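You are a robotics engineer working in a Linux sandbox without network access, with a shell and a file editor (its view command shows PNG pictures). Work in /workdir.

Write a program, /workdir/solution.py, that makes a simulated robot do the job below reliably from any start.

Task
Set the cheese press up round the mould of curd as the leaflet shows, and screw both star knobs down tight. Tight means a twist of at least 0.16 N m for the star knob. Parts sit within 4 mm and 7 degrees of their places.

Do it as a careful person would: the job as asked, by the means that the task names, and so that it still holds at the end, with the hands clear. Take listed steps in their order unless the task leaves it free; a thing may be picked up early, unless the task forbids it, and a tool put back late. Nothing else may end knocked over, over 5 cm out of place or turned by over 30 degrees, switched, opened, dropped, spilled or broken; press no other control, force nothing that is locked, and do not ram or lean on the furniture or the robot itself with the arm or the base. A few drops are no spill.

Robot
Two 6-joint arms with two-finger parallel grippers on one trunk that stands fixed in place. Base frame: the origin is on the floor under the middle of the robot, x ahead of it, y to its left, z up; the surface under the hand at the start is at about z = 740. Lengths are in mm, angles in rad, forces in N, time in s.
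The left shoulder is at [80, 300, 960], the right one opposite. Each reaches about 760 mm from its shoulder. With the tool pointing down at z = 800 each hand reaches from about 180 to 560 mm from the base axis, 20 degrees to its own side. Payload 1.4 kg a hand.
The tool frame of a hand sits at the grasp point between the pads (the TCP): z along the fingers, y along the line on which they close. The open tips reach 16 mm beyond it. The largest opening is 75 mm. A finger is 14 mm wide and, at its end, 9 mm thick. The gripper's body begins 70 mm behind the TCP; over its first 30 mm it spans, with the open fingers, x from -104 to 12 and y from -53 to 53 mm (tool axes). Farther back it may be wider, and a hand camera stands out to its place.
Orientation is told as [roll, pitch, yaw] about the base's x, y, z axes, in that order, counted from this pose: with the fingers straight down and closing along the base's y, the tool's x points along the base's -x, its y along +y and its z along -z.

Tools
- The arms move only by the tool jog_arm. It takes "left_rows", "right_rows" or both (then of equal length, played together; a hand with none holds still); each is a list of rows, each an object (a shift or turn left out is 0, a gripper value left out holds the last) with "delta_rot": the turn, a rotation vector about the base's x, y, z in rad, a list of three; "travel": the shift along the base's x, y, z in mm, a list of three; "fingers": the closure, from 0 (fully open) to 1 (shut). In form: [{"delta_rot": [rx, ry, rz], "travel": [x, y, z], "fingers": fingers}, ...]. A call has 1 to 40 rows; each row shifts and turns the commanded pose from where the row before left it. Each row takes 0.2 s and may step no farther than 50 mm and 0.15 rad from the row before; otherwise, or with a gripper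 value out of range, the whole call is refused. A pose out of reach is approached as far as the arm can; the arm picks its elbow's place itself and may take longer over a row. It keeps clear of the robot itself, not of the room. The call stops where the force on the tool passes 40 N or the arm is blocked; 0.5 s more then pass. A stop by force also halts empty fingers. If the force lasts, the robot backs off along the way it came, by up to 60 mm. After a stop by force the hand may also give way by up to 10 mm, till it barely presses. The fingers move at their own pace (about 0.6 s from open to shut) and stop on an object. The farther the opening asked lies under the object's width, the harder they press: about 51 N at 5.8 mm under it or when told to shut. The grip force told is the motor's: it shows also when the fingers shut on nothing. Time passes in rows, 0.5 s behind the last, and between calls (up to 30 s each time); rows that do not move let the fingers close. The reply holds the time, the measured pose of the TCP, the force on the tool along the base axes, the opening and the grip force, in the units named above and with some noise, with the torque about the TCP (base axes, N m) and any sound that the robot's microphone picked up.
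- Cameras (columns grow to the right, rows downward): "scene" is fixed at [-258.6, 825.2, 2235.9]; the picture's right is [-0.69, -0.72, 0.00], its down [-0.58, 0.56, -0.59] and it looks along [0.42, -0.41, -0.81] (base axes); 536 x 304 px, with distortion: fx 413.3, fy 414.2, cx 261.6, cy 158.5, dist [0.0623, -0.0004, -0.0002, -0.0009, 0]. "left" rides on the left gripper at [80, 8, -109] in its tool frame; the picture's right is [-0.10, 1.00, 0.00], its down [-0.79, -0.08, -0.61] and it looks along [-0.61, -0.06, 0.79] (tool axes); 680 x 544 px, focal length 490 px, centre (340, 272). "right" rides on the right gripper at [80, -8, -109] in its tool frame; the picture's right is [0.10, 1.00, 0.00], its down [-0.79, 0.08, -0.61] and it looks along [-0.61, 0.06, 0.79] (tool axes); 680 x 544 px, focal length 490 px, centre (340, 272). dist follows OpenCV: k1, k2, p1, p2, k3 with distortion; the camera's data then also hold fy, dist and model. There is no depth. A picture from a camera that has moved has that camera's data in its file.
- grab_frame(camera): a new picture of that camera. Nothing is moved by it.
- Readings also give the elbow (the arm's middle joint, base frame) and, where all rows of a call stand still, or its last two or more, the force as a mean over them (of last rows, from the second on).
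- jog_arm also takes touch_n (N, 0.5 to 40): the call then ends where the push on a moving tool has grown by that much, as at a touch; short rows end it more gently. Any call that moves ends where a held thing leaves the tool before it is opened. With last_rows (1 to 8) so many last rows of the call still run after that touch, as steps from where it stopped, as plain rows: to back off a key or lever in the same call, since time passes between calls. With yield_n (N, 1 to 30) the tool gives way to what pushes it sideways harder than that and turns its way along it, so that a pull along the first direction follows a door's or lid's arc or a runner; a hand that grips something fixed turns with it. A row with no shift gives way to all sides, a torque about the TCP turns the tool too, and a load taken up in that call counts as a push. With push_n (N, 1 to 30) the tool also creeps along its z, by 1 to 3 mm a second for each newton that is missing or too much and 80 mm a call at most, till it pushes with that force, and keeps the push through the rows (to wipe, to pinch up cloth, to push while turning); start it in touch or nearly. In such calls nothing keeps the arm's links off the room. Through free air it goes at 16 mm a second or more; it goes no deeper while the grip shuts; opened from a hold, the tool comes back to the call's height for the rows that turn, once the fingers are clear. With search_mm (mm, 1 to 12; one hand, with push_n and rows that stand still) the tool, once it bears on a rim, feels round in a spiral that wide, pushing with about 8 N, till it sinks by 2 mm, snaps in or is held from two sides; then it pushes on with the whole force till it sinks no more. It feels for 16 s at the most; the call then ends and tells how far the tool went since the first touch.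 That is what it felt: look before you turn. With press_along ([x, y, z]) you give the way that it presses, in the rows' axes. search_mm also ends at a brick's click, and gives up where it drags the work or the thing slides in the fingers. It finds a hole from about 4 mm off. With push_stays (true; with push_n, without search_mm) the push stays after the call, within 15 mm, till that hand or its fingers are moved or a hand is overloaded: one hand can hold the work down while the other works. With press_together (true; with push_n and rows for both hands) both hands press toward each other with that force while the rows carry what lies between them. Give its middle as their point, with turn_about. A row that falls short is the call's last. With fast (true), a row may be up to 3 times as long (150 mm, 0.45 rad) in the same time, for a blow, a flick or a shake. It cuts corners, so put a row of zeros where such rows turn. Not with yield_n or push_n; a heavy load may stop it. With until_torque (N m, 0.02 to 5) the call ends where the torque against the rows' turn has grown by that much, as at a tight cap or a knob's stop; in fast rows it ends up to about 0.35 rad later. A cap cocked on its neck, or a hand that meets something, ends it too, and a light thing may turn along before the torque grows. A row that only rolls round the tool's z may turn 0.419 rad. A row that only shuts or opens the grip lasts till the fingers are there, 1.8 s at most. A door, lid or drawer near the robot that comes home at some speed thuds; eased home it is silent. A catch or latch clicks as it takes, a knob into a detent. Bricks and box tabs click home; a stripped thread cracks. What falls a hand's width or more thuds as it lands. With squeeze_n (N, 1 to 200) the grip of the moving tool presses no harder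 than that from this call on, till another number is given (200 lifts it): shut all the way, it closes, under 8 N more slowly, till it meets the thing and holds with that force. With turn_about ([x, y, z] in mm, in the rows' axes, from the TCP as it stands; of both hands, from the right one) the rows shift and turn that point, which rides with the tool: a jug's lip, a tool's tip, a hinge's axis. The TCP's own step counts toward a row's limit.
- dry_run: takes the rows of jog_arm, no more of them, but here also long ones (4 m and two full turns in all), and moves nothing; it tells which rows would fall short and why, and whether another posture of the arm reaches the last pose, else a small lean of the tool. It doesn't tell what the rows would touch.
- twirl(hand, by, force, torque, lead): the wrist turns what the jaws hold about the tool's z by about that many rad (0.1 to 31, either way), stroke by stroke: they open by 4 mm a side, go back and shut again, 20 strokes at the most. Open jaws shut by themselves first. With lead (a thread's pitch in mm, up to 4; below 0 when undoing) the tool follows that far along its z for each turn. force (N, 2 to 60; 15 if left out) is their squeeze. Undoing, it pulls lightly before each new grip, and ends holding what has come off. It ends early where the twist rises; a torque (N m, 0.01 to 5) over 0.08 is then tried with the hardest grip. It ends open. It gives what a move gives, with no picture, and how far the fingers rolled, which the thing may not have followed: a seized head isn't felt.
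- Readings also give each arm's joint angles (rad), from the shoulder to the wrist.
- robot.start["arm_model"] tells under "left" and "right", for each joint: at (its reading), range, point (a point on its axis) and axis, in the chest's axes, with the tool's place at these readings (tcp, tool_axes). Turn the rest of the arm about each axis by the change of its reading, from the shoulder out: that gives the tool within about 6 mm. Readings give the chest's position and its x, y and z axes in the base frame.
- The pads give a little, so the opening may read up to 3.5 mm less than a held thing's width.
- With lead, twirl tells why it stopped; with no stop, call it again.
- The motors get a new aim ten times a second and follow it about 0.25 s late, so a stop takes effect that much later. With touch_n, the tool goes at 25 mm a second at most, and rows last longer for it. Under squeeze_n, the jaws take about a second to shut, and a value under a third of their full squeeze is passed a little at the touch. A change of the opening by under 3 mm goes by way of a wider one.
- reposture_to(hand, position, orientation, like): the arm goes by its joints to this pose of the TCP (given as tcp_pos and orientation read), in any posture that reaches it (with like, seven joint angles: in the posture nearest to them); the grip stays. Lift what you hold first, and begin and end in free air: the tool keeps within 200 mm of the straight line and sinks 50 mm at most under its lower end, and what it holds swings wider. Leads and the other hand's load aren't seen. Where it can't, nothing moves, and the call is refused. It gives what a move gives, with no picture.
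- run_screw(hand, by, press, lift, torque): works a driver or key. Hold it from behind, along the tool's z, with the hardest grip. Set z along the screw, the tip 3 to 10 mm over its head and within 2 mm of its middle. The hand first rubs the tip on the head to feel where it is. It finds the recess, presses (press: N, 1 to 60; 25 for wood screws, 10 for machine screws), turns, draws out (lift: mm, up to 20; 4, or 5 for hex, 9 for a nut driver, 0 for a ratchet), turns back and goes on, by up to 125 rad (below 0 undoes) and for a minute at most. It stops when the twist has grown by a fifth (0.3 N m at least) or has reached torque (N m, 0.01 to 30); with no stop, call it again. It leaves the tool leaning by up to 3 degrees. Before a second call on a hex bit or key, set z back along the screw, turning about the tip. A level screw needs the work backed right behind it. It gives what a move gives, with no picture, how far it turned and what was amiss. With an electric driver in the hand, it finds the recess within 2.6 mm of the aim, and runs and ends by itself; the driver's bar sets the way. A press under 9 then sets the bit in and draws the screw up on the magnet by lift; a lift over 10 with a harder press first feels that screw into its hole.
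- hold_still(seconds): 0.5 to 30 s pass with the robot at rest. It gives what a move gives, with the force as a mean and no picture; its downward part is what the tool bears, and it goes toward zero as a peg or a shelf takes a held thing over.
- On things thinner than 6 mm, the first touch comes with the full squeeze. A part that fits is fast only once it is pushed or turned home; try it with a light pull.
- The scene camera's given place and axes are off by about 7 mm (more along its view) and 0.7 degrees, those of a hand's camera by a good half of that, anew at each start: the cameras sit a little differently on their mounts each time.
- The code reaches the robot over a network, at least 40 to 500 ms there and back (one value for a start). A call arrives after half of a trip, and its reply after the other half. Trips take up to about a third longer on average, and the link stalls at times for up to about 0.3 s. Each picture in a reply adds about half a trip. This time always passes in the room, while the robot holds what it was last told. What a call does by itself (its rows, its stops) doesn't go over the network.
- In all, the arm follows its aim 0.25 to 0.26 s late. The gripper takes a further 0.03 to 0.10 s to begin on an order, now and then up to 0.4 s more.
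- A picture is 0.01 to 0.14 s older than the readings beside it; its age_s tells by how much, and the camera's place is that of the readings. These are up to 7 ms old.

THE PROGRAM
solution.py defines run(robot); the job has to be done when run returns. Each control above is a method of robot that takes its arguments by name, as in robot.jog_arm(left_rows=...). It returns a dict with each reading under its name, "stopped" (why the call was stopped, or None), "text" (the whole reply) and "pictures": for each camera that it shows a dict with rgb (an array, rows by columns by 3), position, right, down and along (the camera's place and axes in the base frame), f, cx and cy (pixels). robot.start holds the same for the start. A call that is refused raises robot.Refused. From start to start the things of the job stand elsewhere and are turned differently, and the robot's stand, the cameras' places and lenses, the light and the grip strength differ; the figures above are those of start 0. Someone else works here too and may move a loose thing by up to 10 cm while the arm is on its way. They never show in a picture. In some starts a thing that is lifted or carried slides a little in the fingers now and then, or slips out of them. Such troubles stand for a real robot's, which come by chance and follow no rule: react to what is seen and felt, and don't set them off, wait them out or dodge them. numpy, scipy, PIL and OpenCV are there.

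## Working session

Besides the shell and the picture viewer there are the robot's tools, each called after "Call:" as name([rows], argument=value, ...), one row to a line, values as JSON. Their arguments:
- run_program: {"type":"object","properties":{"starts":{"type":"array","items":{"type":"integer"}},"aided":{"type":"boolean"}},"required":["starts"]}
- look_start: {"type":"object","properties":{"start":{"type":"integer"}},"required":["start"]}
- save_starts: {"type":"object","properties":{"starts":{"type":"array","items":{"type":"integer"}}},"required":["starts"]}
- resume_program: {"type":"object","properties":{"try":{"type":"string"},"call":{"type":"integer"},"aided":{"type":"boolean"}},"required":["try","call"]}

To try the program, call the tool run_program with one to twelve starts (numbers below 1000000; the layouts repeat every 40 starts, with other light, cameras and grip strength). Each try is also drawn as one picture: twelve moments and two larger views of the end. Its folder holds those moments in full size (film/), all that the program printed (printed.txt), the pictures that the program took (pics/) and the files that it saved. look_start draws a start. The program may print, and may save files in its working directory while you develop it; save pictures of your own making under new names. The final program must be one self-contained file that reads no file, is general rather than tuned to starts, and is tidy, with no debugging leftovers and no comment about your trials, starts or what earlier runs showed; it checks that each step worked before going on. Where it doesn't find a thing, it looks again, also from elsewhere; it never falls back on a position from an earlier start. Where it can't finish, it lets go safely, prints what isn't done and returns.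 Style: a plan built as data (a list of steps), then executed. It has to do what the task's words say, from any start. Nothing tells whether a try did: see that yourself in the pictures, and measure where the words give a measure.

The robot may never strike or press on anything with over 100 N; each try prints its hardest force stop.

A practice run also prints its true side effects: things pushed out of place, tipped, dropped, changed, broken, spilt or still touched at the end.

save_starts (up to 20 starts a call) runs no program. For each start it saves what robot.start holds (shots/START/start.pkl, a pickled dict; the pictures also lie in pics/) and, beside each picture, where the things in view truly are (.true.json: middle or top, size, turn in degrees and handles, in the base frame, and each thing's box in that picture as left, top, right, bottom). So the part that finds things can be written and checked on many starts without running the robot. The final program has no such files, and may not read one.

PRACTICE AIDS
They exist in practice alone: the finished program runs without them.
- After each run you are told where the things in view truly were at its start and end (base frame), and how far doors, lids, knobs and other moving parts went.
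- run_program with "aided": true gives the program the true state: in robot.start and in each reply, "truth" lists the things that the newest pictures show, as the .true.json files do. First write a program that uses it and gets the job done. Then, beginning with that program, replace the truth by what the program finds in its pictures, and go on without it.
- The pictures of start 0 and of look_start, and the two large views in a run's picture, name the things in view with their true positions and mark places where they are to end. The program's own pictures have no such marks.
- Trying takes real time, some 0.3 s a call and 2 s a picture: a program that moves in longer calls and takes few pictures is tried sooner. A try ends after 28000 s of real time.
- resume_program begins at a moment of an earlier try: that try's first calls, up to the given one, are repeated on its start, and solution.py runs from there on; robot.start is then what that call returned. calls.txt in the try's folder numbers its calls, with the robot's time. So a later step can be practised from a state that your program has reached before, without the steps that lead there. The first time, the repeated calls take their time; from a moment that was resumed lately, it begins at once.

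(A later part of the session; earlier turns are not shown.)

```bash
cd /workdir && cat src/j_job.py
```

```text
# ---------------------------------------------------------------- the job

def rod_name(at):
    return {0: "", 1: " on the left rod", -1: " on the right rod"}[np.sign(at[1])]


@dataclass
class Fit:
    """A step that brings one part to its place, given in the press's frame."""
    part: Part
    seat: float  # the height of its underside when it is home
    entry: float  # the height from which on it is guided
    at: tuple = (0, 0)
    yaw: float = 0.0
    play: tuple = (3.2, 5.5, 3.5 * DEG)  # how far it may be off sideways and in height, and lean

    @property
    def rise(self):
        return self.entry - self.seat

    def __str__(self):
        return f"fit the {self.part.name}{rod_name(self.at)}"

    def attempt(self, job):
        return job.bring(self)


@dataclass
class Tighten:
    """A step that screws one knob down."""
    at: tuple
    seat: float = 199.5
    pitch: float = 2.1
    torque: float = 0.3

    def __str__(self):
        return f"tighten the knob{rod_name(self.at)}"

    def attempt(self, job):
        return job.screw_down(self)


# Until the knobs hold it, the bar can rock on the block, and with it all that is on the rods.
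ROCKING = (6, 13, 12 * DEG)
PLAN = [
    Fit(TRAY, seat=22, entry=36),
    Fit(MOULD, seat=27, entry=45),
    Fit(FOLLOWER, seat=80, entry=105),
    Fit(BLOCK, seat=91, entry=126),
    Fit(BAR, seat=BLOCK_TOP, entry=ROD_TOP, yaw=90 * DEG, play=ROCKING),
    *[Fit(SPRING, seat=151, entry=ROD_TOP, at=at, play=ROCKING) for at in RODS],
    *[Fit(COLLAR, seat=183, entry=ROD_TOP, at=at, play=ROCKING) for at in RODS],
    *[Fit(KNOB, seat=209, entry=ROD_TOP + 1, at=at, play=(6, 6, 6 * DEG)) for at in RODS],
    *[Tighten(at) for at in RODS],
]
PARTS = (MOULD, TRAY, BAR, FOLLOWER, BLOCK, KNOB, COLLAR, SPRING)
# Where the press is looked for, as long as nothing like it has been seen
PRESS_AIMS = [(450, 0), (400, 60), (520, -60), (400, -80), (520, 80)]
# Heading toward the robot's middle, tilt and roll (all in degrees), and distance
PRESS_VIEWS = [(35, 20, 0, 420), (0, 20, 0, 380), (65, 10, 0, 360), (35, 35, 20, 350), (20, 5, -25, 350),
               (70, 30, -15, 400), (50, 25, 10, 470)]
# Points of the table in the press's frame, y toward the hand's own side
SURVEY = [(-60, 200), (110, 230), (110, 360), (-70, 360), (-150, 40)]
# Where the tries at fitting a part are aimed: along and across the tool's heading
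AIMS = [(0, 0), (-2.5, 0), (3, 0), (0, 3), (0, -3)]
RELEASE = 2.0  # parts are let go this far above their seats, as a hand that bears down pushes them off centre


def tool_for(hand, near, goal):
    """The tool pose, turned about like near, that holds the load upright at goal."""
    axes = near.R @ hand.held.R
    yaw = heading(turn(np.cross(axes[:, 2], UP)) @ axes[:, 0])
    if hand.load.part is BAR:
        yaw += wrap(heading(goal.R[:, 0]) - yaw, np.pi)
    return Pose(goal.p, yawed(yaw)) @ hand.held.inverse()


class Job:
    def __init__(self, robot):
        self.robot, self.room = robot, Room()
        self.hands = {side: Hand(robot, side, self.room) for side in SIDES}
        self.models = {side: hand.model for side, hand in self.hands.items()}
        self.tried = []  # the manners in which the part of the present step was carried

    def use(self, side):
        """The hand of one side, with the other one out of its way."""
        for hand in self.hands.values():
            if hand.side != side:
                hand.park()
        return self.hands[side]

    # ---- finding things

    def calibrate_arm(self, hand, fingers, sightings):
        """Adds one camera's sightings of the press and of its fingers; returns how well all sightings agree."""
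        room, sign, count = self.room, SIDES[hand.side], 0
        aims = cycle([upright(*at) for at in PRESS_AIMS])
        aim = room.press or next(aims)
        for yaw, tilt, roll, distance in PRESS_VIEWS * 2:
            if count == 5:
                break
            view = hand.look_at(aim.p + UP * 22, -sign * yaw * DEG, tilt * DEG, distance, sign * roll * DEG)
            if not view:
                continue
            if len(fingers) < 2:
                fingers = fingers + sight_fingers(view)
            rough = find_board(view) or room.press
            seen = rough and sight_press(view, rough)
            if seen:
                sightings += [seen] + [found for found in fingers if found not in sightings]
                room.press, misses = calibrate(list(self.models.values()), sightings, room.press or rough)
                aim, count = room.press, count + 1
            elif not count:
                aim = rough if rough and np.linalg.norm(rough.p - aim.p) > 25 else next(aims)
        if count < 3 or not fingers:
            raise Trouble(f"the {hand.side} camera did not find the press and its own fingers")
        return misses

    def get_bearings(self):
        """Finds the press and the leaflet, and calibrates both arms on the press."""
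        room, models, sightings = self.room, list(self.models.values()), []
        fingers = {side: sight_fingers(hand.view_of(self.robot.start["pictures"][side]))
                   for side, hand in self.hands.items()}
        for hand in self.hands.values():
            hand.move(Pose(hand.pose.p + UP * 115, tool_axes(heading(-hand.pose.R[:, 0]), 18 * DEG)))
        for side in SIDES:
            misses = self.calibrate_arm(self.use(side), fingers[side], sightings)
        room.press = calibrate(models, [seen for seen, miss in zip(sightings, misses) if miss < 3.5], room.press)[0]
        views = [seen.view for seen in sightings if seen.of_press]
        for view in views:
            view.place()
        frontal = sorted(views, key=lambda view: -view.camera.R[0, 2])[:3]
        room.fixtures = [STAND, Body(PRESS, room.press), Body(NEIGHBOURS, room.press),
                         Body(LEAFLET, find_leaflet(frontal, room.press))]
        for view in views[::2]:
            self.scan(view)

    def scan(self, view):
        for part in PARTS:
            self.room.update(view, part)

    @contextmanager
    def keeping_high(self):
        """Keeps the hands above all parts that may stand unseen on the table."""
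        for hand in self.hands.values():
            if clearance(hand.model, [hand.pose], hand_balls(hand.side, hand.opening), [UNSEEN_PARTS])[0] < 5:
                hand.park()
        self.room.fixtures.append(UNSEEN_PARTS)
        try:
            yield
        finally:
            self.room.fixtures.pop()

    def survey(self, done=lambda: False, swing=0.0):
        """Looks over the table on both sides of the press."""
        for side in sorted(SIDES, key=lambda side: -self.hands[side].off(self.hands[side].rest)):
            for x, y in SURVEY:
                if not done():
                    point = self.room.press.world([x, y * SIDES[side], 20])
                    with self.keeping_high():
                        view = self.use(side).look_at(point, heading(point - arm_base(side)) + swing, 5 * DEG, 330)
                    if view:
                        self.scan(view)

    def view_of(self, point, distance, swing=0, tilt=5, without=None):
        """A view of a point from the nearer hand; None if it has none."""
        hand = self.use("left" if point[1] + 0.3 * self.room.press.p[1] > 0 else "right")
        yaw = heading(point - arm_base(hand.side)) + swing * DEG
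        return hand.look_at(point, yaw, tilt * DEG, distance, without=without)

    def look_closely(self, thing):
        view = self.view_of(thing.pose.p + UP * thing.part.height / 2, 220 + thing.part.radius, without=thing)
        if view:
            self.scan(view)

    def find_fallen(self, part):
        """Looks from three sides for a part that was dropped."""
        below = self.room.lost[part] * LEVEL + UP * (TABLE + 40)
        with self.keeping_high():
            views = list(filter(None, [self.view_of(below, 320, *how) for how in ((-40, 15), (0, -10), (40, 15))]))
        if len(views) > 1:
            self.room.add_fallen(views, part)

    def find(self, step):
        """The loose thing for a step, freshly measured from close by."""
        part, room, toward = step.part, self.room, np.sign(step.at[1])
        if part in room.lost and room.lacks(part):
            self.find_fallen(part)
        for swing in (0, 40, -40, 0):
            if not room.loose(part):
                self.survey(lambda: room.loose(part), swing * DEG)
            if room.loose(part):
                thing = min(room.loose(part), key=lambda thing: thing.doubt * 20 - toward * thing.pose.p[1])
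                if thing.on_table:
                    self.look_closely(thing)
                if thing in room.things:
                    return thing
        raise Trouble(f"no {part.name} was found")

    # ---- measuring at close range

    def sight_load(self, hand, view):
        """Measures how the load sits in the fingers, where it may have slid or swung; tells whether it was seen."""
        part, others = hand.load.part, self.room.in_sight(hand.load)
        pose, frame = view.tool @ hand.held, Pose(view.tool.world(PAD), view.tool.R)
        match = match_part(view, part, [pose], [3, 0.8, 3, 0.02, 0.05, 0.02], others, frame)
        if not match or match.score < 0.65:
            guesses = all_ways_round(part, pose.shifted(-UP * 5))
            slid = match_part(view, part, guesses, [8, 1, 8, 0.03, 0.2, 0.03], others, frame)
            match = slid if slid and (not match or slid.score > match.score + 0.06) else match
        if match:
            hand.held = view.tool.inverse() @ match.pose
        return bool(match)

    def sight_assembly(self, view, before=()):
        """How the press appears to be moved in a view, which is how far the arm's model is off there."""
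        matches = fit_widely(view, self.room.assembly(), [ORIGIN], [2.5] * 3 + [0.005] * 3, before, view.camera)
        best = max(matches, key=lambda match: match.merit)
        return best.pose if best.score > 0.35 else ORIGIN

    def sight_placed(self, view, thing, guess):
        """Where a thing near a guessed pose on the press is, in the room and as the view has it; None if unseen."""
        part = thing.part
        shift = self.sight_assembly(view, [Body(part.shape, guess)])
        others = [Body(body.shape, shift @ body.pose) for body in self.room.in_sight(thing)]
        spread = [2.5, 2.5, 3, 0.03, 0.03, resting_spread(part, 2.5)[5]]
        match = match_part(view, part, all_ways_round(part, shift @ guess), spread, others)
        return match and (shift.inverse() @ match.pose, match.pose)

    # ---- handling things

    def take(self, hand, thing, option, lift):
        """Grips a thing and lifts it; tells whether it sits well in the fingers."""
        part, planned, tool, slant = thing.part, thing.pose, option.tool, 0.003 if thing.on_table else 0.025
        hand.travel(tool.shifted(option.way_out), wide_open(part))
        for reach in (7, 2.5):
            match = match_part(hand.look().between_fingers(), part, all_ways_round(part, thing.pose),
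                               resting_spread(part, reach, slant), self.room.in_sight(thing))
            if match and np.linalg.norm(match.pose.p - thing.pose.p) < 2.3 * reach:
                thing.pose, tool = match.pose, option.tool.shifted(match.pose.p - planned.p)
                if 0 < part.period <= np.pi:
                    tool = tool.swung(wrap(rotvec(match.pose.R @ planned.R.T)[2], part.period), match.pose.p)
            elif hand.off(tool) > 20:
                thing.doubt += 4
                raise Trouble(f"the {part.name} is not where it was")
            if hand.off(tool) > 20:
                hand.move(tool.shifted(0.7 * option.way_out), tool, step=10)
            else:
                hand.settle(tool, 1.6)
        hand.open_to(0, squeeze_n=200)
        if not 0.4 * part.width < hand.opening < part.width + 6:
            hand.open_to(wide_open(part))
            hand.move(option.tool.shifted(option.way_out))
            raise Trouble(f"the fingers missed the {part.name}")
        hand.load, hand.held, hand.grip = thing, hand.pose.inverse() @ thing.pose, planned.inverse() @ option.tool
        hand.held.p[1] = tool.local(thing.pose.p)[1]
        gripped = hand.held.local(PAD)
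        hand.move(hand.pose.shifted(UP * lift), step=10)
        return self.sight_load(hand, hand.look().between_fingers()) and hand.held.local(PAD)[2] - gripped[2] < 7

    def let_go(self, hand, way_out, height):
        thing, hand.load = hand.load, None
        pose = hand.pose @ hand.held
        thing.pose = upright(*pose.p[:2], height, heading(pose.R[:, 0]))
        hand.open_to(KNOB_OPEN if thing.part is KNOB else just_open(thing.part))
        hand.move(hand.pose.shifted(way_out), step=12)

    def option_for(self, hand, goal, rise):
        """The best way to leave the load at goal: as it now sits in the fingers, or else as it was to be gripped."""
        options = (best_option(hand.model, self.room, hand.load, goal, grip, rise + HOVER, False)
                   for grip in (hand.held.inverse(), hand.grip))
        return next(filter(None, options), None)

    def set_down(self, hand, spot, option):
        """Leaves the load at a spot where it stands freely."""
        hand.travel(tool_for(hand, option.tool, spot).shifted(UP * 16))
        self.sight_load(hand, hand.look().between_fingers())
        hand.creep(tool_for(hand, option.tool, spot), step=7, patience=26)
        self.let_go(hand, option.way_out, spot.p[2])

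    def pull_closer(self, thing):
        """Slides a thing that no hand can carry toward the robot, if it has a rim to be drawn by."""
        plan = thing.part is MOULD and plan_pull(self.models, self.room, thing)
        if not plan:
            thing.doubt += 3
            raise Trouble(f"no hand can bring the {thing.part.name} to its place")
        side, option, shift = plan
        hand = self.use(side)
        self.take(hand, thing, option, 0)
        hand.push(hand.pose.shifted(shift), step=8)
        self.let_go(hand, option.way_out, TABLE)

    def line_up(self, hand, near, goal, rise, aim):
        """Brings the load by sight down to just over its way in; returns the tool's pose for the load at goal."""
        across = unit(near.R[:, 1] * LEVEL)
        goal = goal.shifted(aim[0] * np.cross(across, UP) + aim[1] * across)
        hand.travel(tool_for(hand, near, goal).shifted(UP * (rise + HOVER)))
        for look in range(4):
            view = hand.look().between_fingers()
            self.sight_load(hand, view)
            load = Body(hand.load.part.shape, view.tool @ hand.held)
            tool = tool_for(hand, near, self.sight_assembly(view, [load]) @ goal)
            entry = tool.shifted(UP * rise)
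            off = hand.pose.p - entry.p
            if look and np.hypot(*off[:2]) < min(0.8 + off[2] / 4, 2.5) and lean(load.pose.R) < 1.5 * DEG:
                break
            if off[2] < 5 or np.hypot(*off[:2]) > 6:
                hand.move(hand.pose.shifted(UP * max(HOVER - off[2], 0)), entry.shifted(UP * HOVER))
            hand.creep(entry.shifted(UP * min(hand.pose.p[2] - entry.p[2] - 2, 6)), patience=30)
        return tool

    def lower(self, hand, tool, step):
        """Lowers a load that is lined up, a long way in two stages; tells whether it goes in."""
        if step.rise > 20:
            miss = hand.creep(tool.shifted(UP * (step.rise - 14)))
            self.sight_load(hand, hand.look().between_fingers())
            if miss[2] > 6 or np.hypot(*miss[:2]) > 6 or lean((hand.pose @ hand.held).R) > 8 * DEG:
                return False
        home = tool.shifted(UP * RELEASE)
        miss = hand.creep(home) if step.entry < ROD_TOP else hand.creep(hand.at_height(home.p[2]), step=70)
        return RELEASE + miss[2] < step.play[1]

    def insert(self, hand, step, goal, option):
        """Lowers the load into its place and lets go of it."""
        for aim in AIMS:
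            tool = self.line_up(hand, option.tool, goal, step.rise, aim)
            if self.lower(hand, tool, step):
                return self.let_go(hand, option.way_out, goal.p[2])
            hand.move(hand.at_height(tool.p[2] + step.rise + HOVER), step=10)
        raise Trouble(f"the {step.part.name} does not go in")

    def start_thread(self, hand, step, goal, option):
        """Sets a knob on its rod, gives it a first turn and lets go once a light pull shows that it has caught."""
        near = tool_for(hand, option.tool, goal)
        grip = upright(*goal.p, heading(near.R[:, 1]) - np.pi / 2).inverse() @ near
        yaws = turning_room(hand.model, self.room.obstacles(hand.load), goal.p, grip)
        if len(yaws) < 5:
            raise Trouble(f"the {hand.side} hand has no room to turn the knob")
        yaws = yaws[max(len(yaws) // 2 - 5, 0):][:11]
        for aim in AIMS:
            tool = self.line_up(hand, upright(*goal.p, yaws[0]) @ grip, goal, step.rise, aim)
            if np.hypot(*hand.creep(tool.shifted(-UP * 7), patience=9)[:2]) < 5:
                start, axis = hand.pose, (hand.pose @ hand.held).p
                hand.sweep([start] + [start.swung(yaw - yaws[0], axis).shifted(-UP * 4) for yaw in yaws], 0)
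                if hand.creep(hand.pose.shifted(UP * 20), step=20, patience=12)[2] < -15:
                    return self.let_go(hand, -hand.pose.R[:, 2] * 40, goal.p[2])
            hand.move(hand.at_height(tool.p[2] + step.rise + HOVER), step=10)
        raise Trouble("the knob does not catch the thread")

    def confirm(self, hand, thing, step, goal):
        """Looks whether a thing that was let go sits at goal, from other sides too if it does not seem to."""
        part, seen = thing.part, None
        guess = upright(*(goal.p + thing.pose.p) / 2, heading(thing.pose.R[:, 0]))
        facing = heading(goal.p - arm_base(hand.side))
        for swing, tilt in ((0, None), (0, 25), (30, 45), (-30, 10)):
            view = (hand.look_at(goal.p + UP * part.height, facing + swing * DEG, tilt * DEG, 230, without=thing)
                    if tilt else hand.look().between_fingers())
            seen = (view and self.sight_placed(view, thing, guess)) or seen
            if seen:
                thing.pose, thing.doubt, off = seen[0], 1, seen[0].p - goal.p
                thing.fitted = all(np.less([np.hypot(*off[:2]), abs(off[2]), lean(thing.pose.R)], step.play))
                if thing.fitted:
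                    return
        if seen:
            raise Trouble(f"the {part.name} does not sit right")
        self.room.things.remove(thing)
        self.room.lost[part] = goal.p
        raise Trouble(f"the {part.name} is not seen in its place")

    def bring(self, step):
        """Carries a part one stage on its way; tells whether it is in its place now."""
        goal, thing = self.room.press @ upright(*step.at, step.seat, step.yaw), self.find(step)
        in_press, rise = np.linalg.norm((thing.pose.p - goal.p)[:2]) < 20, step.rise + HOVER
        lift = max(goal.p[2] + rise - thing.pose.p[2], 10) if in_press else 27
        carry, end = plan_carry(self.models, self.room, thing, goal, lift, rise, self.tried)
        if not carry:
            self.pull_closer(thing)
            return False
        hand = self.use(carry.side)
        if not self.take(hand, thing, carry.take, lift):
            raise Trouble(f"the {step.part.name} has slid in the fingers")
        self.tried.append(carry.manner)
        if end is not goal:
            self.set_down(hand, end, self.option_for(hand, end, 8) or carry.leave)
            return False
        option = self.option_for(hand, goal, step.rise) or carry.leave
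        (self.start_thread if step.part is KNOB else self.insert)(hand, step, goal, option)
        self.confirm(hand, thing, step, goal)
        return True

    # ---- screwing

    def sight_knob(self, hand, knob):
        """Measures a knob's height on its rod; returns its place as this hand sees it, or None."""
        knob.fitted = False
        seen = self.sight_placed(hand.look().between_fingers(), knob, knob.pose)
        knob.fitted = True
        if seen:
            knob.pose = upright(*seen[0].p, heading(seen[0].R[:, 0]))
        return seen and seen[1].p

    def screw_down(self, step):
        """Turns a knob stroke by stroke till it is down on its collar and twice withstands the full torque."""
        seat = self.room.press.world([*step.at, step.seat])
        knob = min((thing for thing in self.room.things if thing.part is KNOB and thing.fitted),
                   key=lambda thing: np.linalg.norm(thing.pose.p - seat))
        side, grip, yaws = plan_strokes(self.models, self.room, knob)
        if not yaws:
            raise Trouble("no hand has room to turn the knob")
        hand, stalls, advance = self.use(side), 0, step.pitch * (yaws[0] - yaws[-1]) / (2 * np.pi)
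        hand.travel(upright(*knob.pose.p + UP * 20, yaws[0]) @ grip, KNOB_OPEN)
        place, stopped = knob.pose.p, None
        for stroke in range(int(24 / advance)):
            if stroke % 3 == 0 or stopped:
                seen = self.sight_knob(hand, knob)
                place = place if seen is None else seen
            left = knob.pose.p[2] - seat[2]
            if stalls >= 2 and left < 5:
                hand.move(hand.pose.shifted(UP * 22))
                return True
            arc = [upright(*place, yaw) @ grip for yaw in yaws]
            hand.settle(arc[0], 2.2)
            stopped = hand.sweep(arc, 0, 0.07 if left < 4.5 else 0.14, until_torque=step.torque, squeeze_n=30)
            if stopped:
                turned_to = np.argmin([np.linalg.norm(pose.R - hand.pose.R) for pose in arc])
                arc = [*arc[:max(turned_to, 1)], hand.pose]
            else:
                place, knob.pose = place - UP * advance, knob.pose.shifted(-UP * min(advance, max(left, 0)))
            stalls = stalls + 1 if stopped and "torque" in stopped and len(arc) < 5 else 0
            hand.sweep(arc[::-1], KNOB_OPEN)
        raise Trouble("the knob does not come tight")

    # ---- the steps

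    def put_back(self):
        """Sets whatever a hand still holds down where it lay, or on a free spot; tells whether both are empty."""
        for hand in self.hands.values():
            if hand.load:
                home = upright(*hand.load.pose.p[:2], yaw=heading(hand.load.pose.R[:, 0]))
                for spot in [home] * int(hand.load.on_table) + free_spots(self.room, hand.load):
                    option = hand.load and self.option_for(hand, spot, 4)
                    if option:
                        with suppress(Trouble):
                            self.set_down(hand, spot, option)
        return not any(hand.load for hand in self.hands.values())

    def do(self, step):
        self.tried = []
        for _ in range(8):
            try:
                if self.put_back() and step.attempt(self):
                    return
            except Trouble as trouble:
                print(f"While trying to {step}: {trouble}.")
        raise Trouble(f"it was not possible to {step}")

    def stand_back(self):
        self.put_back()
        for hand in self.hands.values():
            with suppress(Trouble):
                if hand.load:
                    hand.creep(hand.at_height(TABLE), step=20, patience=26)
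                    self.let_go(hand, UP * BACK_OFF, (hand.pose @ hand.held).p[2])
                hand.park()


def run(robot):
    job, done = Job(robot), 0
    try:
        job.get_bearings()
        job.survey()
        for step in PLAN:
            job.do(step)
            done += 1
    except Exception as trouble:  # whatever went wrong, the hands have to let go safely
        print(f"Giving up: {trouble}. Not done: {'; '.join(map(str, PLAN[done:]))}.")
    job.stand_back()
```

```bash
cd /workdir && cat src/h_plan.py
```

```text
# ---------------------------------------------------------------- choosing grips and ways

PAD = np.array([-1.0, 0.0, 7.0])  # the middle of the pads' ends, in the tool's frame
TILTS = np.array([-30, -15, 0, 15, 25, 35, 42, 47, 53, 60, 68, 76]) * DEG
BACK_OFF, HOVER = 50.0, 12.0
KNOB_OPEN, STROKE_GRIP = 56.0, (4, 0, 16)
# Ever shallower pinches at the mould's rim, which reach ever farther: the pads' x and z, and the tilt in degrees
RIM_PINCHES = [(4, 75, 68), (4, 76, 72), (2, 78, 76), (-4, 80, 76)]
# How shut fingers can meet the bar's end with a steep face: their heading against the bar's, and their tilt (degrees)
SHOVES = [(0, 47), (0, 53), *product((90, -90), (35, 47, 20, 0))]


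def wide_open(part):
    return min(part.width + 24, 75)


def just_open(part):
    return part.width + 10


def grip_pose(spot, tilt):
    axes = tool_axes(0, tilt)
    return Pose(np.array(spot) - axes @ PAD, axes)


def spins(part, for_pick):
    """The turns of a part about its own axis that make no difference."""
    if part is BAR or (for_pick and part in (TRAY, KNOB)):
        leeway = (0,) if part is BAR else (-12, 0, 12)
        return [spin + by * DEG for spin in np.arange(0, 6.28, part.period) for by in leeway]
    return np.arange(0, 360, 10) * DEG


def ways_out(tool):
    """The moves that take open fingers off a part: back along them, slantwise, or straight up."""
    return [-tool.R[:, 2] * BACK_OFF, unit(UP - tool.R[:, 2]) * BACK_OFF, UP * BACK_OFF]


@dataclass
class Option:
    """A pose at which a hand can take or leave a part."""
    cost: float
    tool: Pose
    way_out: np.ndarray


def with_load(balls, part, held):
    """The hand's balls and those of a part at its pose in the tool's frame."""
    load = part_balls(part)
    return np.vstack([balls, np.c_[held.world(load[:, :3]), load[:, 3]]])


def exit_gap(model, tool, balls, obstacles):
    """The gap on the best straight way from a pose into the open."""
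    ways = [UP * 180] + [UP * 40 + 150 * way for way in (np.cross(UP, tool.R[:, 1]), -AHEAD)]
    ends = [tool.shifted(way) for way in ways]
    return max((clearance(model, tool.way_to(end, 16, 1), balls, obstacles).min()
                for end, ease in zip(ends, slack(model, ends)) if ease > 0), default=0)


def best_option(model, room, thing, resting, grip, rise, taking):
    """The cheapest way to have a part in this grip at a resting pose and rise above it; None if there is none."""
    part, obstacles, best = thing.part, room.obstacles(thing), None
    balls = hand_balls(model.side, wide_open(part) if taking else just_open(part))
    tools = [spun(resting, spin) @ grip for spin in spins(part, taking)]
    ease = np.minimum(slack(model, tools), slack(model, [tool.shifted(UP * rise) for tool in tools]))
    q = model.joints(stacked(tools))
    strains = 6 * np.maximum(0.25 - ease, 0) + 0.5 * np.abs(q[:, 4] - np.pi / 2) + 0.1 * np.abs(q[:, 5])
    reached = [k for k in np.argsort(strains) if ease[k] > 0]
    for k, gap in zip(reached, reached and clearance(model, [tools[k] for k in reached], balls, obstacles)):
        tool, own = tools[k], [TABLE_TOP, Body(part.shape, resting if taking else tools[k] @ grip.inverse())]
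        if gap < 3 or (best and best.cost <= strains[k] + 0.2 * max(14 - gap, 0)):
            continue
        gap = min(gap, *clearance(model, [tool.shifted(UP * rise * share) for share in (0.5, 1)], balls, obstacles))
        if gap > 3 and not taking:
            loaded = with_load(balls, part, grip.inverse())
            gap = min(gap, exit_gap(model, tool.shifted(UP * rise), loaded, obstacles))
        for rank, way in enumerate(ways_out(tool) if gap > 3 else []):
            poses = [tool.shifted(way * share) for share in (0, 0.33, 0.66, 1)]
            if slack(model, poses).min() > 0 and clearance(model, poses, balls, own).min() > 0.5:
                least = min(gap, clearance(model, poses[1:], balls, obstacles).min())
                cost = strains[k] + 0.2 * rank + 0.2 * max(14 - least, 0)
                if least > 3 and (not best or cost < best.cost):
                    best = Option(cost, tool, way)
    return best


@dataclass
class Carry:
    """One hand takes a part in one grip and leaves it somewhere else."""
    cost: float
    manner: tuple  # the side, the spot that is gripped, and the tool's tilt
    take: Option
    leave: Option

    @property
    def side(self):
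        return self.manner[0]


def options_at(models, room, thing, resting, rise):
    """A function that tells how a part can be taken or left at a resting pose in each manner."""
    @lru_cache(None)
    def option(side, spot, tilt, taking):
        grip = grip_pose(spot, tilt)
        if thing.part is KNOB and not taking and resting.p[2] > TABLE + BLOCK_TOP:
            if tilt < 40 * DEG or len(turning_room(models[side], room.obstacles(thing), resting.p, grip)) < 8:
                return None
        return best_option(models[side], room, thing, resting, grip, rise, taking)

    return option


def best_carry(part, source, goal, tried):
    """The cheapest carry between two places; what is like the manners already tried costs more."""
    def bother(manner):
        likeness = sum(a == b for other in tried for a, b in zip(manner, other))
        return 0.6 * abs(manner[2] - 20 * DEG) + 0.4 * part.grips.index(manner[1]) + 0.4 * likeness

    best = None
    for manner in sorted(product(SIDES, part.grips, TILTS), key=bother):
        take = (not best or bother(manner) < best.cost) and source(*manner, True)
        leave = take and goal(*manner, False)
        if leave and (not best or bother(manner) + take.cost + leave.cost < best.cost):
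            best = Carry(bother(manner) + take.cost + leave.cost, manner, take, leave)
    return best


def free_spots(room, thing):
    """Resting poses where a part can be set down between two grips, the handiest first."""
    if thing.part is BAR:
        return [room.press @ upright(0, 0, BLOCK_TOP, yaw) for yaw in np.arange(-45, 46, 15) * DEG]
    places = room.press.world(list(product(np.arange(-160, 121, 20), np.arange(-360, 361, 20), [0])))
    gap = gaps(room.obstacles(thing), places[:, None] + UP * 12, np.array([thing.part.radius + 25]))
    handy = (thing.pose.p + [400, 0, TABLE]) / 2
    score, spots = np.where(gap < 0, np.inf, np.linalg.norm(places - handy, axis=1) - 5 * gap), []
    while len(spots) < 10 and np.isfinite(score.min()):
        spots.append(upright(*places[score.argmin()]))
        score[np.linalg.norm(places - spots[-1].p, axis=1) < 60] = np.inf
    return spots


def plan_carry(models, room, thing, goal, lift, rise, tried):
    """The next carry that brings a part toward its goal, and where it ends; both None if there is no way."""
    source, end = options_at(models, room, thing, thing.pose, lift), options_at(models, room, thing, goal, rise)
    direct = best_carry(thing.part, source, end, tried)
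    cost, best = (direct.cost, (direct, goal)) if direct else (np.inf, (None, None))
    for spot in free_spots(room, thing):
        if cost < 4 + len(tried):
            break
        between = options_at(models, room, thing, spot, 20)
        first = best_carry(thing.part, source, between, tried)
        second = first and best_carry(thing.part, between, end, tried)
        if second and max(first.cost, second.cost) + 1.5 < cost:
            cost, best = max(first.cost, second.cost) + 1.5, (first, spot)
    return best


def plan_pull(models, room, thing):
    """The side, the pinch and the shift by which a mould that stands beyond a firm grip can be slid closer."""
    for (x, z, tilt), side, y in product(RIM_PINCHES, SIDES, (41, -41)):
        model, grip = models[side].stretched(), grip_pose((x, y, z), tilt * DEG)
        option = best_option(model, room, thing, thing.pose, grip, 0, True)
        balls = with_load(hand_balls(side, just_open(MOULD)), MOULD, grip.inverse())
        inward = unit((arm_base(side) - thing.pose.p) * LEVEL)
        for far, swing in product((80, 50, 30), (0, 25, -25, 50, -50)) if option else []:
            shift = yawed(swing * DEG) @ inward * far
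            poses = option.tool.way_to(option.tool.shifted(shift), 10, 1)
            if clearance(model, poses, balls, room.obstacles(thing)).min() > 5:
                return side, option, shift
    return None


def plan_shove(models, room, thing):
    """The side, the first pose and the shift by which shut fingers push a hemmed-in bar out along its length."""
    obstacles, load, plans = room.obstacles(thing), part_balls(BAR), []
    for spin, far, side, (yaw, tilt) in product((0, np.pi), (80, 50), SIDES, SHOVES):
        bar = spun(thing.pose, spin)
        tool, shift = bar @ upright(-130, 0, 0, yaw * DEG) @ grip_pose((0, 0, 16), tilt * DEG), bar.R[:, 0] * far
        poses = [tool.shifted(UP * BACK_OFF), *tool.way_to(tool.shifted(1.2 * shift), 10, 1)]
        swept = np.array([pose.world(load[:, :3]) for pose in bar.way_to(bar.shifted(shift), 10, 1)])
        if slack(models[side], poses).min() > 0.05 and gaps(obstacles, swept, load[:, 3]).min() > -3:
            gap = clearance(models[side], poses, hand_balls(side, 0), obstacles).min()
            outward = np.linalg.norm(bar.p + shift - room.press.p)
            plans += [(outward + min(gap, 12), side, tool, shift)] if gap > 4 else []
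    return max(plans, key=lambda plan: plan[0])[1:] if plans else None


def turning_room(model, obstacles, place, grip):
    """The longest run of headings, clockwise, at which a hand can hold a knob at the top of its rod."""
    yaws = np.arange(120, -121, -7.5) * DEG
    tools = [upright(*place + UP * lift, yaw) @ grip for yaw in yaws for lift in (20, 0, -12)]
    fits = (slack(model, tools) > 0.04) & (clearance(model, tools, hand_balls(model.side, KNOB_OPEN), obstacles) > 6)
    best, run = [], []
    for yaw, fit_here in zip(yaws, fits.reshape(-1, 3).all(1)):
        run = run + [yaw] if fit_here else []
        best = max(best, run, key=len)
    return best


def plan_strokes(models, room, knob):
    """The side, grip and headings for the longest strokes that turn a knob by a whole number of lobes."""
    obstacles, plans = room.obstacles(knob), []
    for side, tilt in product(SIDES, np.array([47, 53, 42, 60, 35, 68]) * DEG):
        grip = grip_pose(STROKE_GRIP, tilt)
        yaws = turning_room(models[side], obstacles, knob.pose.p, grip)
        count = max(count for count in (0, 9, 17) if count <= len(yaws))
        plans.append((count, side, grip, yaws[(len(yaws) - count) // 2:][:count]))
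    return max(plans, key=lambda plan: plan[0])[1:]


def corners_round(model, end):
    """Poses above and behind one end of a way, turned as it is or facing away from the shoulder."""
    inward = unit((arm_base(model.side) - end.p) * LEVEL)
    backs = [0 * UP] + [way * far for way in (np.cross(UP, end.R[:, 1]), -AHEAD) for far in (75, 150)]
    facing = wrap(heading(-inward) - heading(end.R[:, 1]) + np.pi / 2)
    places = [end.shifted(UP * up + back) for up in (0, 40, 110, 160, 190) for back in backs]
    return places[1:] + [place.swung(facing, place.p) for place in places]


def corners_between(start, goal, count):
    """Poses strewn round the way between two poses, leaning as these do."""
    chance, between = np.random.default_rng(count), start.way_to(goal, 10, 0.06)
    low, high = np.minimum(start.p, goal.p) - [220, 100, 0], np.maximum(start.p, goal.p) + [30, 100, 240]
    return [Pose(chance.uniform(low, high), yawed(chance.uniform(-0.8, 0.8)) @ between[k].R)
            for k in chance.integers(len(between), size=count)]


def shortest_way(nodes, passable):
    """The nodes on a short way from the first to the second; steps are only tested when a way needs them."""
    places, axes = np.array([node.p for node in nodes]), np.array([node.R.ravel() for node in nodes])
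    angles = np.arccos(np.clip((axes @ axes.T - 1) / 2, -1, 1))
    length, passed = 25 + np.linalg.norm(places[:, None] - places, axis=2) + 80 * angles, set()
    for _ in range(600):
        total, before = dijkstra(length.T, indices=1, return_predecessors=True)
        if not np.isfinite(total[0]):
            break
        way = [0]
        while way[-1] != 1:
            way.append(before[way[-1]])
        for a, b in zip(way, way[1:]):
            poses = [] if (a, b) in passed else nodes[a].way_to(nodes[b], 10, 0.06)
            if poses and not (passable(poses[len(poses) // 8::len(poses) // 4 + 1]).all() and passable(poses).all()):
                length[a, b] = length[b, a] = np.inf
                length[[a, b]] += 8
                break
            passed.add((a, b))
        else:
            return [nodes[k] for k in way[1:]]
    return None


def route(model, start, goal, balls, bodies):
    """Corners of a way between two tool poses that keeps the balls clear of the bodies; None if there is none."""
    end_gaps, margin = clearance(model, [start, goal], balls, bodies) - 1.5, 16
    least_slack = min(0, *slack(model, [start, goal])) - 0.02

    def passable(poses):
        from_ends = np.linalg.norm(stacked(poses).p[:, None] - [start.p, goal.p], axis=2)
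        margins = np.minimum((end_gaps + 0.1 * from_ends).min(1), margin)
        return (slack(model, poses) > least_slack) & (clearance(model, poses, balls, bodies) > margins)

    if passable(start.way_to(goal, 10, 0.06)).all():
        return [goal]
    for count, margin in ((60, 16), (400, 14), (200, 8)):
        corners = corners_round(model, start) + corners_round(model, goal) + corners_between(start, goal, count)
        way = shortest_way([start, goal, *compress(corners, passable(corners))], passable)
        if way:
            return way
    return None


def viewpoints(model, room, point, yaw, tilt, distance, roll, without):
    """Tool poses from which the hand's camera sees a point below the fingertips, the nearest to the wish first."""
    balls, found = hand_balls(model.side, 75), []
    gaze = np.array([-np.sin(0.37), 0, np.cos(0.37)])
    for swing, lean_by, farther in product(np.arange(-60, 61, 15), (-30, -20, -10, 0, 10, 20, 30), (0, 40, 90, 150)):
        axes = tool_axes(yaw + swing * DEG, tilt + lean_by * DEG, roll)
        tool = Pose(point - axes @ (gaze * (distance + farther) + model.mount.p), axes)
        found.append((abs(swing) + 1.5 * abs(lean_by) + 0.3 * farther, tool))
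    for _, tool in sorted(found, key=lambda entry: entry[0]):
        eye = (tool @ model.mount).p
        if (slack(model, [tool])[0] > 0.08 and clearance(model, [tool], balls, room.obstacles() + [TABLE_TOP])[0] > 22
                and not any(body.hides(eye, point[None])[0] for body in room.in_sight(without))):
            yield tool
```

```bash
cd /workdir && cat src/i_hand.py
```

```text
# ---------------------------------------------------------------- one arm

TOUCH = 28  # a rise in the force that the joints' friction alone does not give


class Hand:
    """An arm with its gripper and camera. Its poses are those that the tool truly has."""

    def __init__(self, robot, side, room):
        self.robot, self.side, self.room = robot, side, room
        self.note(robot.start)
        self.model = ArmModel(side)
        self.grey = table_grey(robot.start["pictures"][side]["rgb"])
        self.load = self.held = None  # the thing in the grip, and its pose in the tool's frame
        self.grip = None  # the tool's pose on that thing, as it was planned
        self.rest = Pose(np.array([330, 390 * SIDES[side], 1010.0]), tool_axes(0, 20 * DEG))

    def note(self, reply):
        axes = Rotation.from_euler("xyz", reply[self.side + "_orientation"]).as_matrix() @ FINGERS_DOWN
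        self.reading = Pose(np.array(reply[self.side + "_tcp_pos"], float), axes)
        self.joints, self.opening = joints_for(self.side, self.reading), reply[self.side + "_gripper_width"]

    @property
    def pose(self):
        return self.model.true_tool(self.joints)

    def view_of(self, picture):
        return View(picture, self.model, self.joints, self.opening, self.grey)

    def look(self):
        return self.view_of(self.robot.grab_frame(camera=self.side)["pictures"][self.side])

    def jog(self, rows, **options):
        """Plays rows; returns why they were stopped, if they were."""
        for first in range(0, len(rows), 40):
            try:
                reply = self.robot.jog_arm(**{self.side + "_rows": rows[first:first + 40]}, **options)
            except self.robot.Refused as refusal:
                raise Trouble(f"a move of the {self.side} hand was refused: {refusal}") from refusal
            self.note(reply)
            if self.load and (self.opening < 0.4 * self.load.part.width or "left the tool" in (reply["stopped"] or "")):
                self.lose_load()
            if reply["stopped"]:
                return reply["stopped"]
        return None

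    def lose_load(self):
        thing, self.load = self.load, None
        self.room.things.remove(thing)
        self.room.lost[thing.part] = (self.pose @ self.held).p
        raise Trouble(f"the {thing.part.name} slipped out of the {self.side} hand")

    def rows(self, poses, since=None):
        """Rows through the poses. They count from where the tool is, which makes up for its lag, or from since."""
        aims = forward(self.side, self.model.joints(stacked([since or self.pose, *poses])))[0]
        return [{"travel": shift.tolist(), "delta_rot": rotvec(after @ before.T).tolist()}
                for shift, before, after in zip(np.diff(aims.p, axis=0), aims.R, aims.R[1:])]

    def push(self, *corners, step=30, **options):
        """Moves through the corners; returns why it stopped early, if it did."""
        poses = [pose for a, b in zip([self.pose, *corners], corners) for pose in [*a.way_to(b, step, 0.11), b]]
        return self.jog(self.rows(poses), **options)

    def creep(self, goal, step=4, patience=14):
        """Moves gently up or down the vertical through goal, from which something may keep it; returns the miss.

        The joints' friction lets the tool drift, so each step is aimed afresh. Once the tool has been held back by
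        patience in all, it eases off.
        """
        strain, way = np.zeros(6), UP * np.sign(self.pose.p[2] - goal.p[2])
        while (self.pose.p - goal.p) @ way > 1.5:
            aim = goal.shifted(way * max((self.pose.p - goal.p) @ way - step, -1))
            if self.push(aim, step=4, touch_n=TOUCH):
                break
            strain, miss = strain + self.model.joints(aim) - self.joints, self.pose.p - goal.p
            if self.off(self.model.true_tool(self.joints + strain)) > patience:
                self.push(self.model.true_tool(self.joints - 0.7 * strain))
                return miss
        return self.pose.p - goal.p

    def sweep(self, arc, opening, pace=0.14, **options):
        """Sets the fingers and follows an arc from its first pose on; returns why it stopped early, if it did."""
        poses = [pose for a, b in zip(arc, arc[1:]) for pose in a.way_to(b, 30, pace)]
        return self.jog([{"fingers": 1 - opening / 75}, *self.rows(poses, arc[0]), {}], **options)

    def off(self, pose):
        return np.linalg.norm(pose.p - self.pose.p)

    def at_height(self, z):
        return self.pose.shifted(UP * (z - self.pose.p[2]))

    def move(self, *corners, **options):
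        """Moves through free air."""
        stopped = self.push(*corners, **options)
        for _ in range(2):
            if not stopped and self.off(corners[-1]) > 7:
                self.push(corners[-1], touch_n=TOUCH)
        if stopped or self.off(corners[-1]) > 12:
            raise Trouble(f"the {self.side} hand was stopped: {stopped or 'something is in its way'}")

    def settle(self, pose, within):
        for _ in range(2):
            if self.off(pose) > within:
                self.move(pose)

    def open_to(self, opening, **options):
        return self.jog([{"fingers": 1 - opening / 75}, {}], **options)

    def travel(self, goal, opening=None):
        """Takes the hand and its load to a pose by a way that touches nothing."""
        balls = hand_balls(self.side, self.opening)
        if self.load:
            balls = with_load(balls, self.load.part, self.held)
        corners = route(self.model, self.pose, goal, balls, self.room.obstacles(self.load) + [TABLE_TOP])
        if not corners:
            raise Trouble(f"the {self.side} hand has no clear way")
        self.move(*corners, step=25 if self.load else 38)
        if opening and not self.load and abs(opening - self.opening) > 1:
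            self.open_to(opening)

    def look_at(self, point, yaw, tilt, distance, roll=0.0, without=None):
        """A view of a point, as near as may be from the wished direction; None if the arm has none."""
        for tool in islice(viewpoints(self.model, self.room, point, yaw, tilt, distance, roll, without), 3):
            try:
                self.travel(tool, 75)
                return self.look()
            except Trouble:
                continue
        return None

    def park(self):
        if self.off(self.rest) > 30:
            self.travel(self.rest)
```

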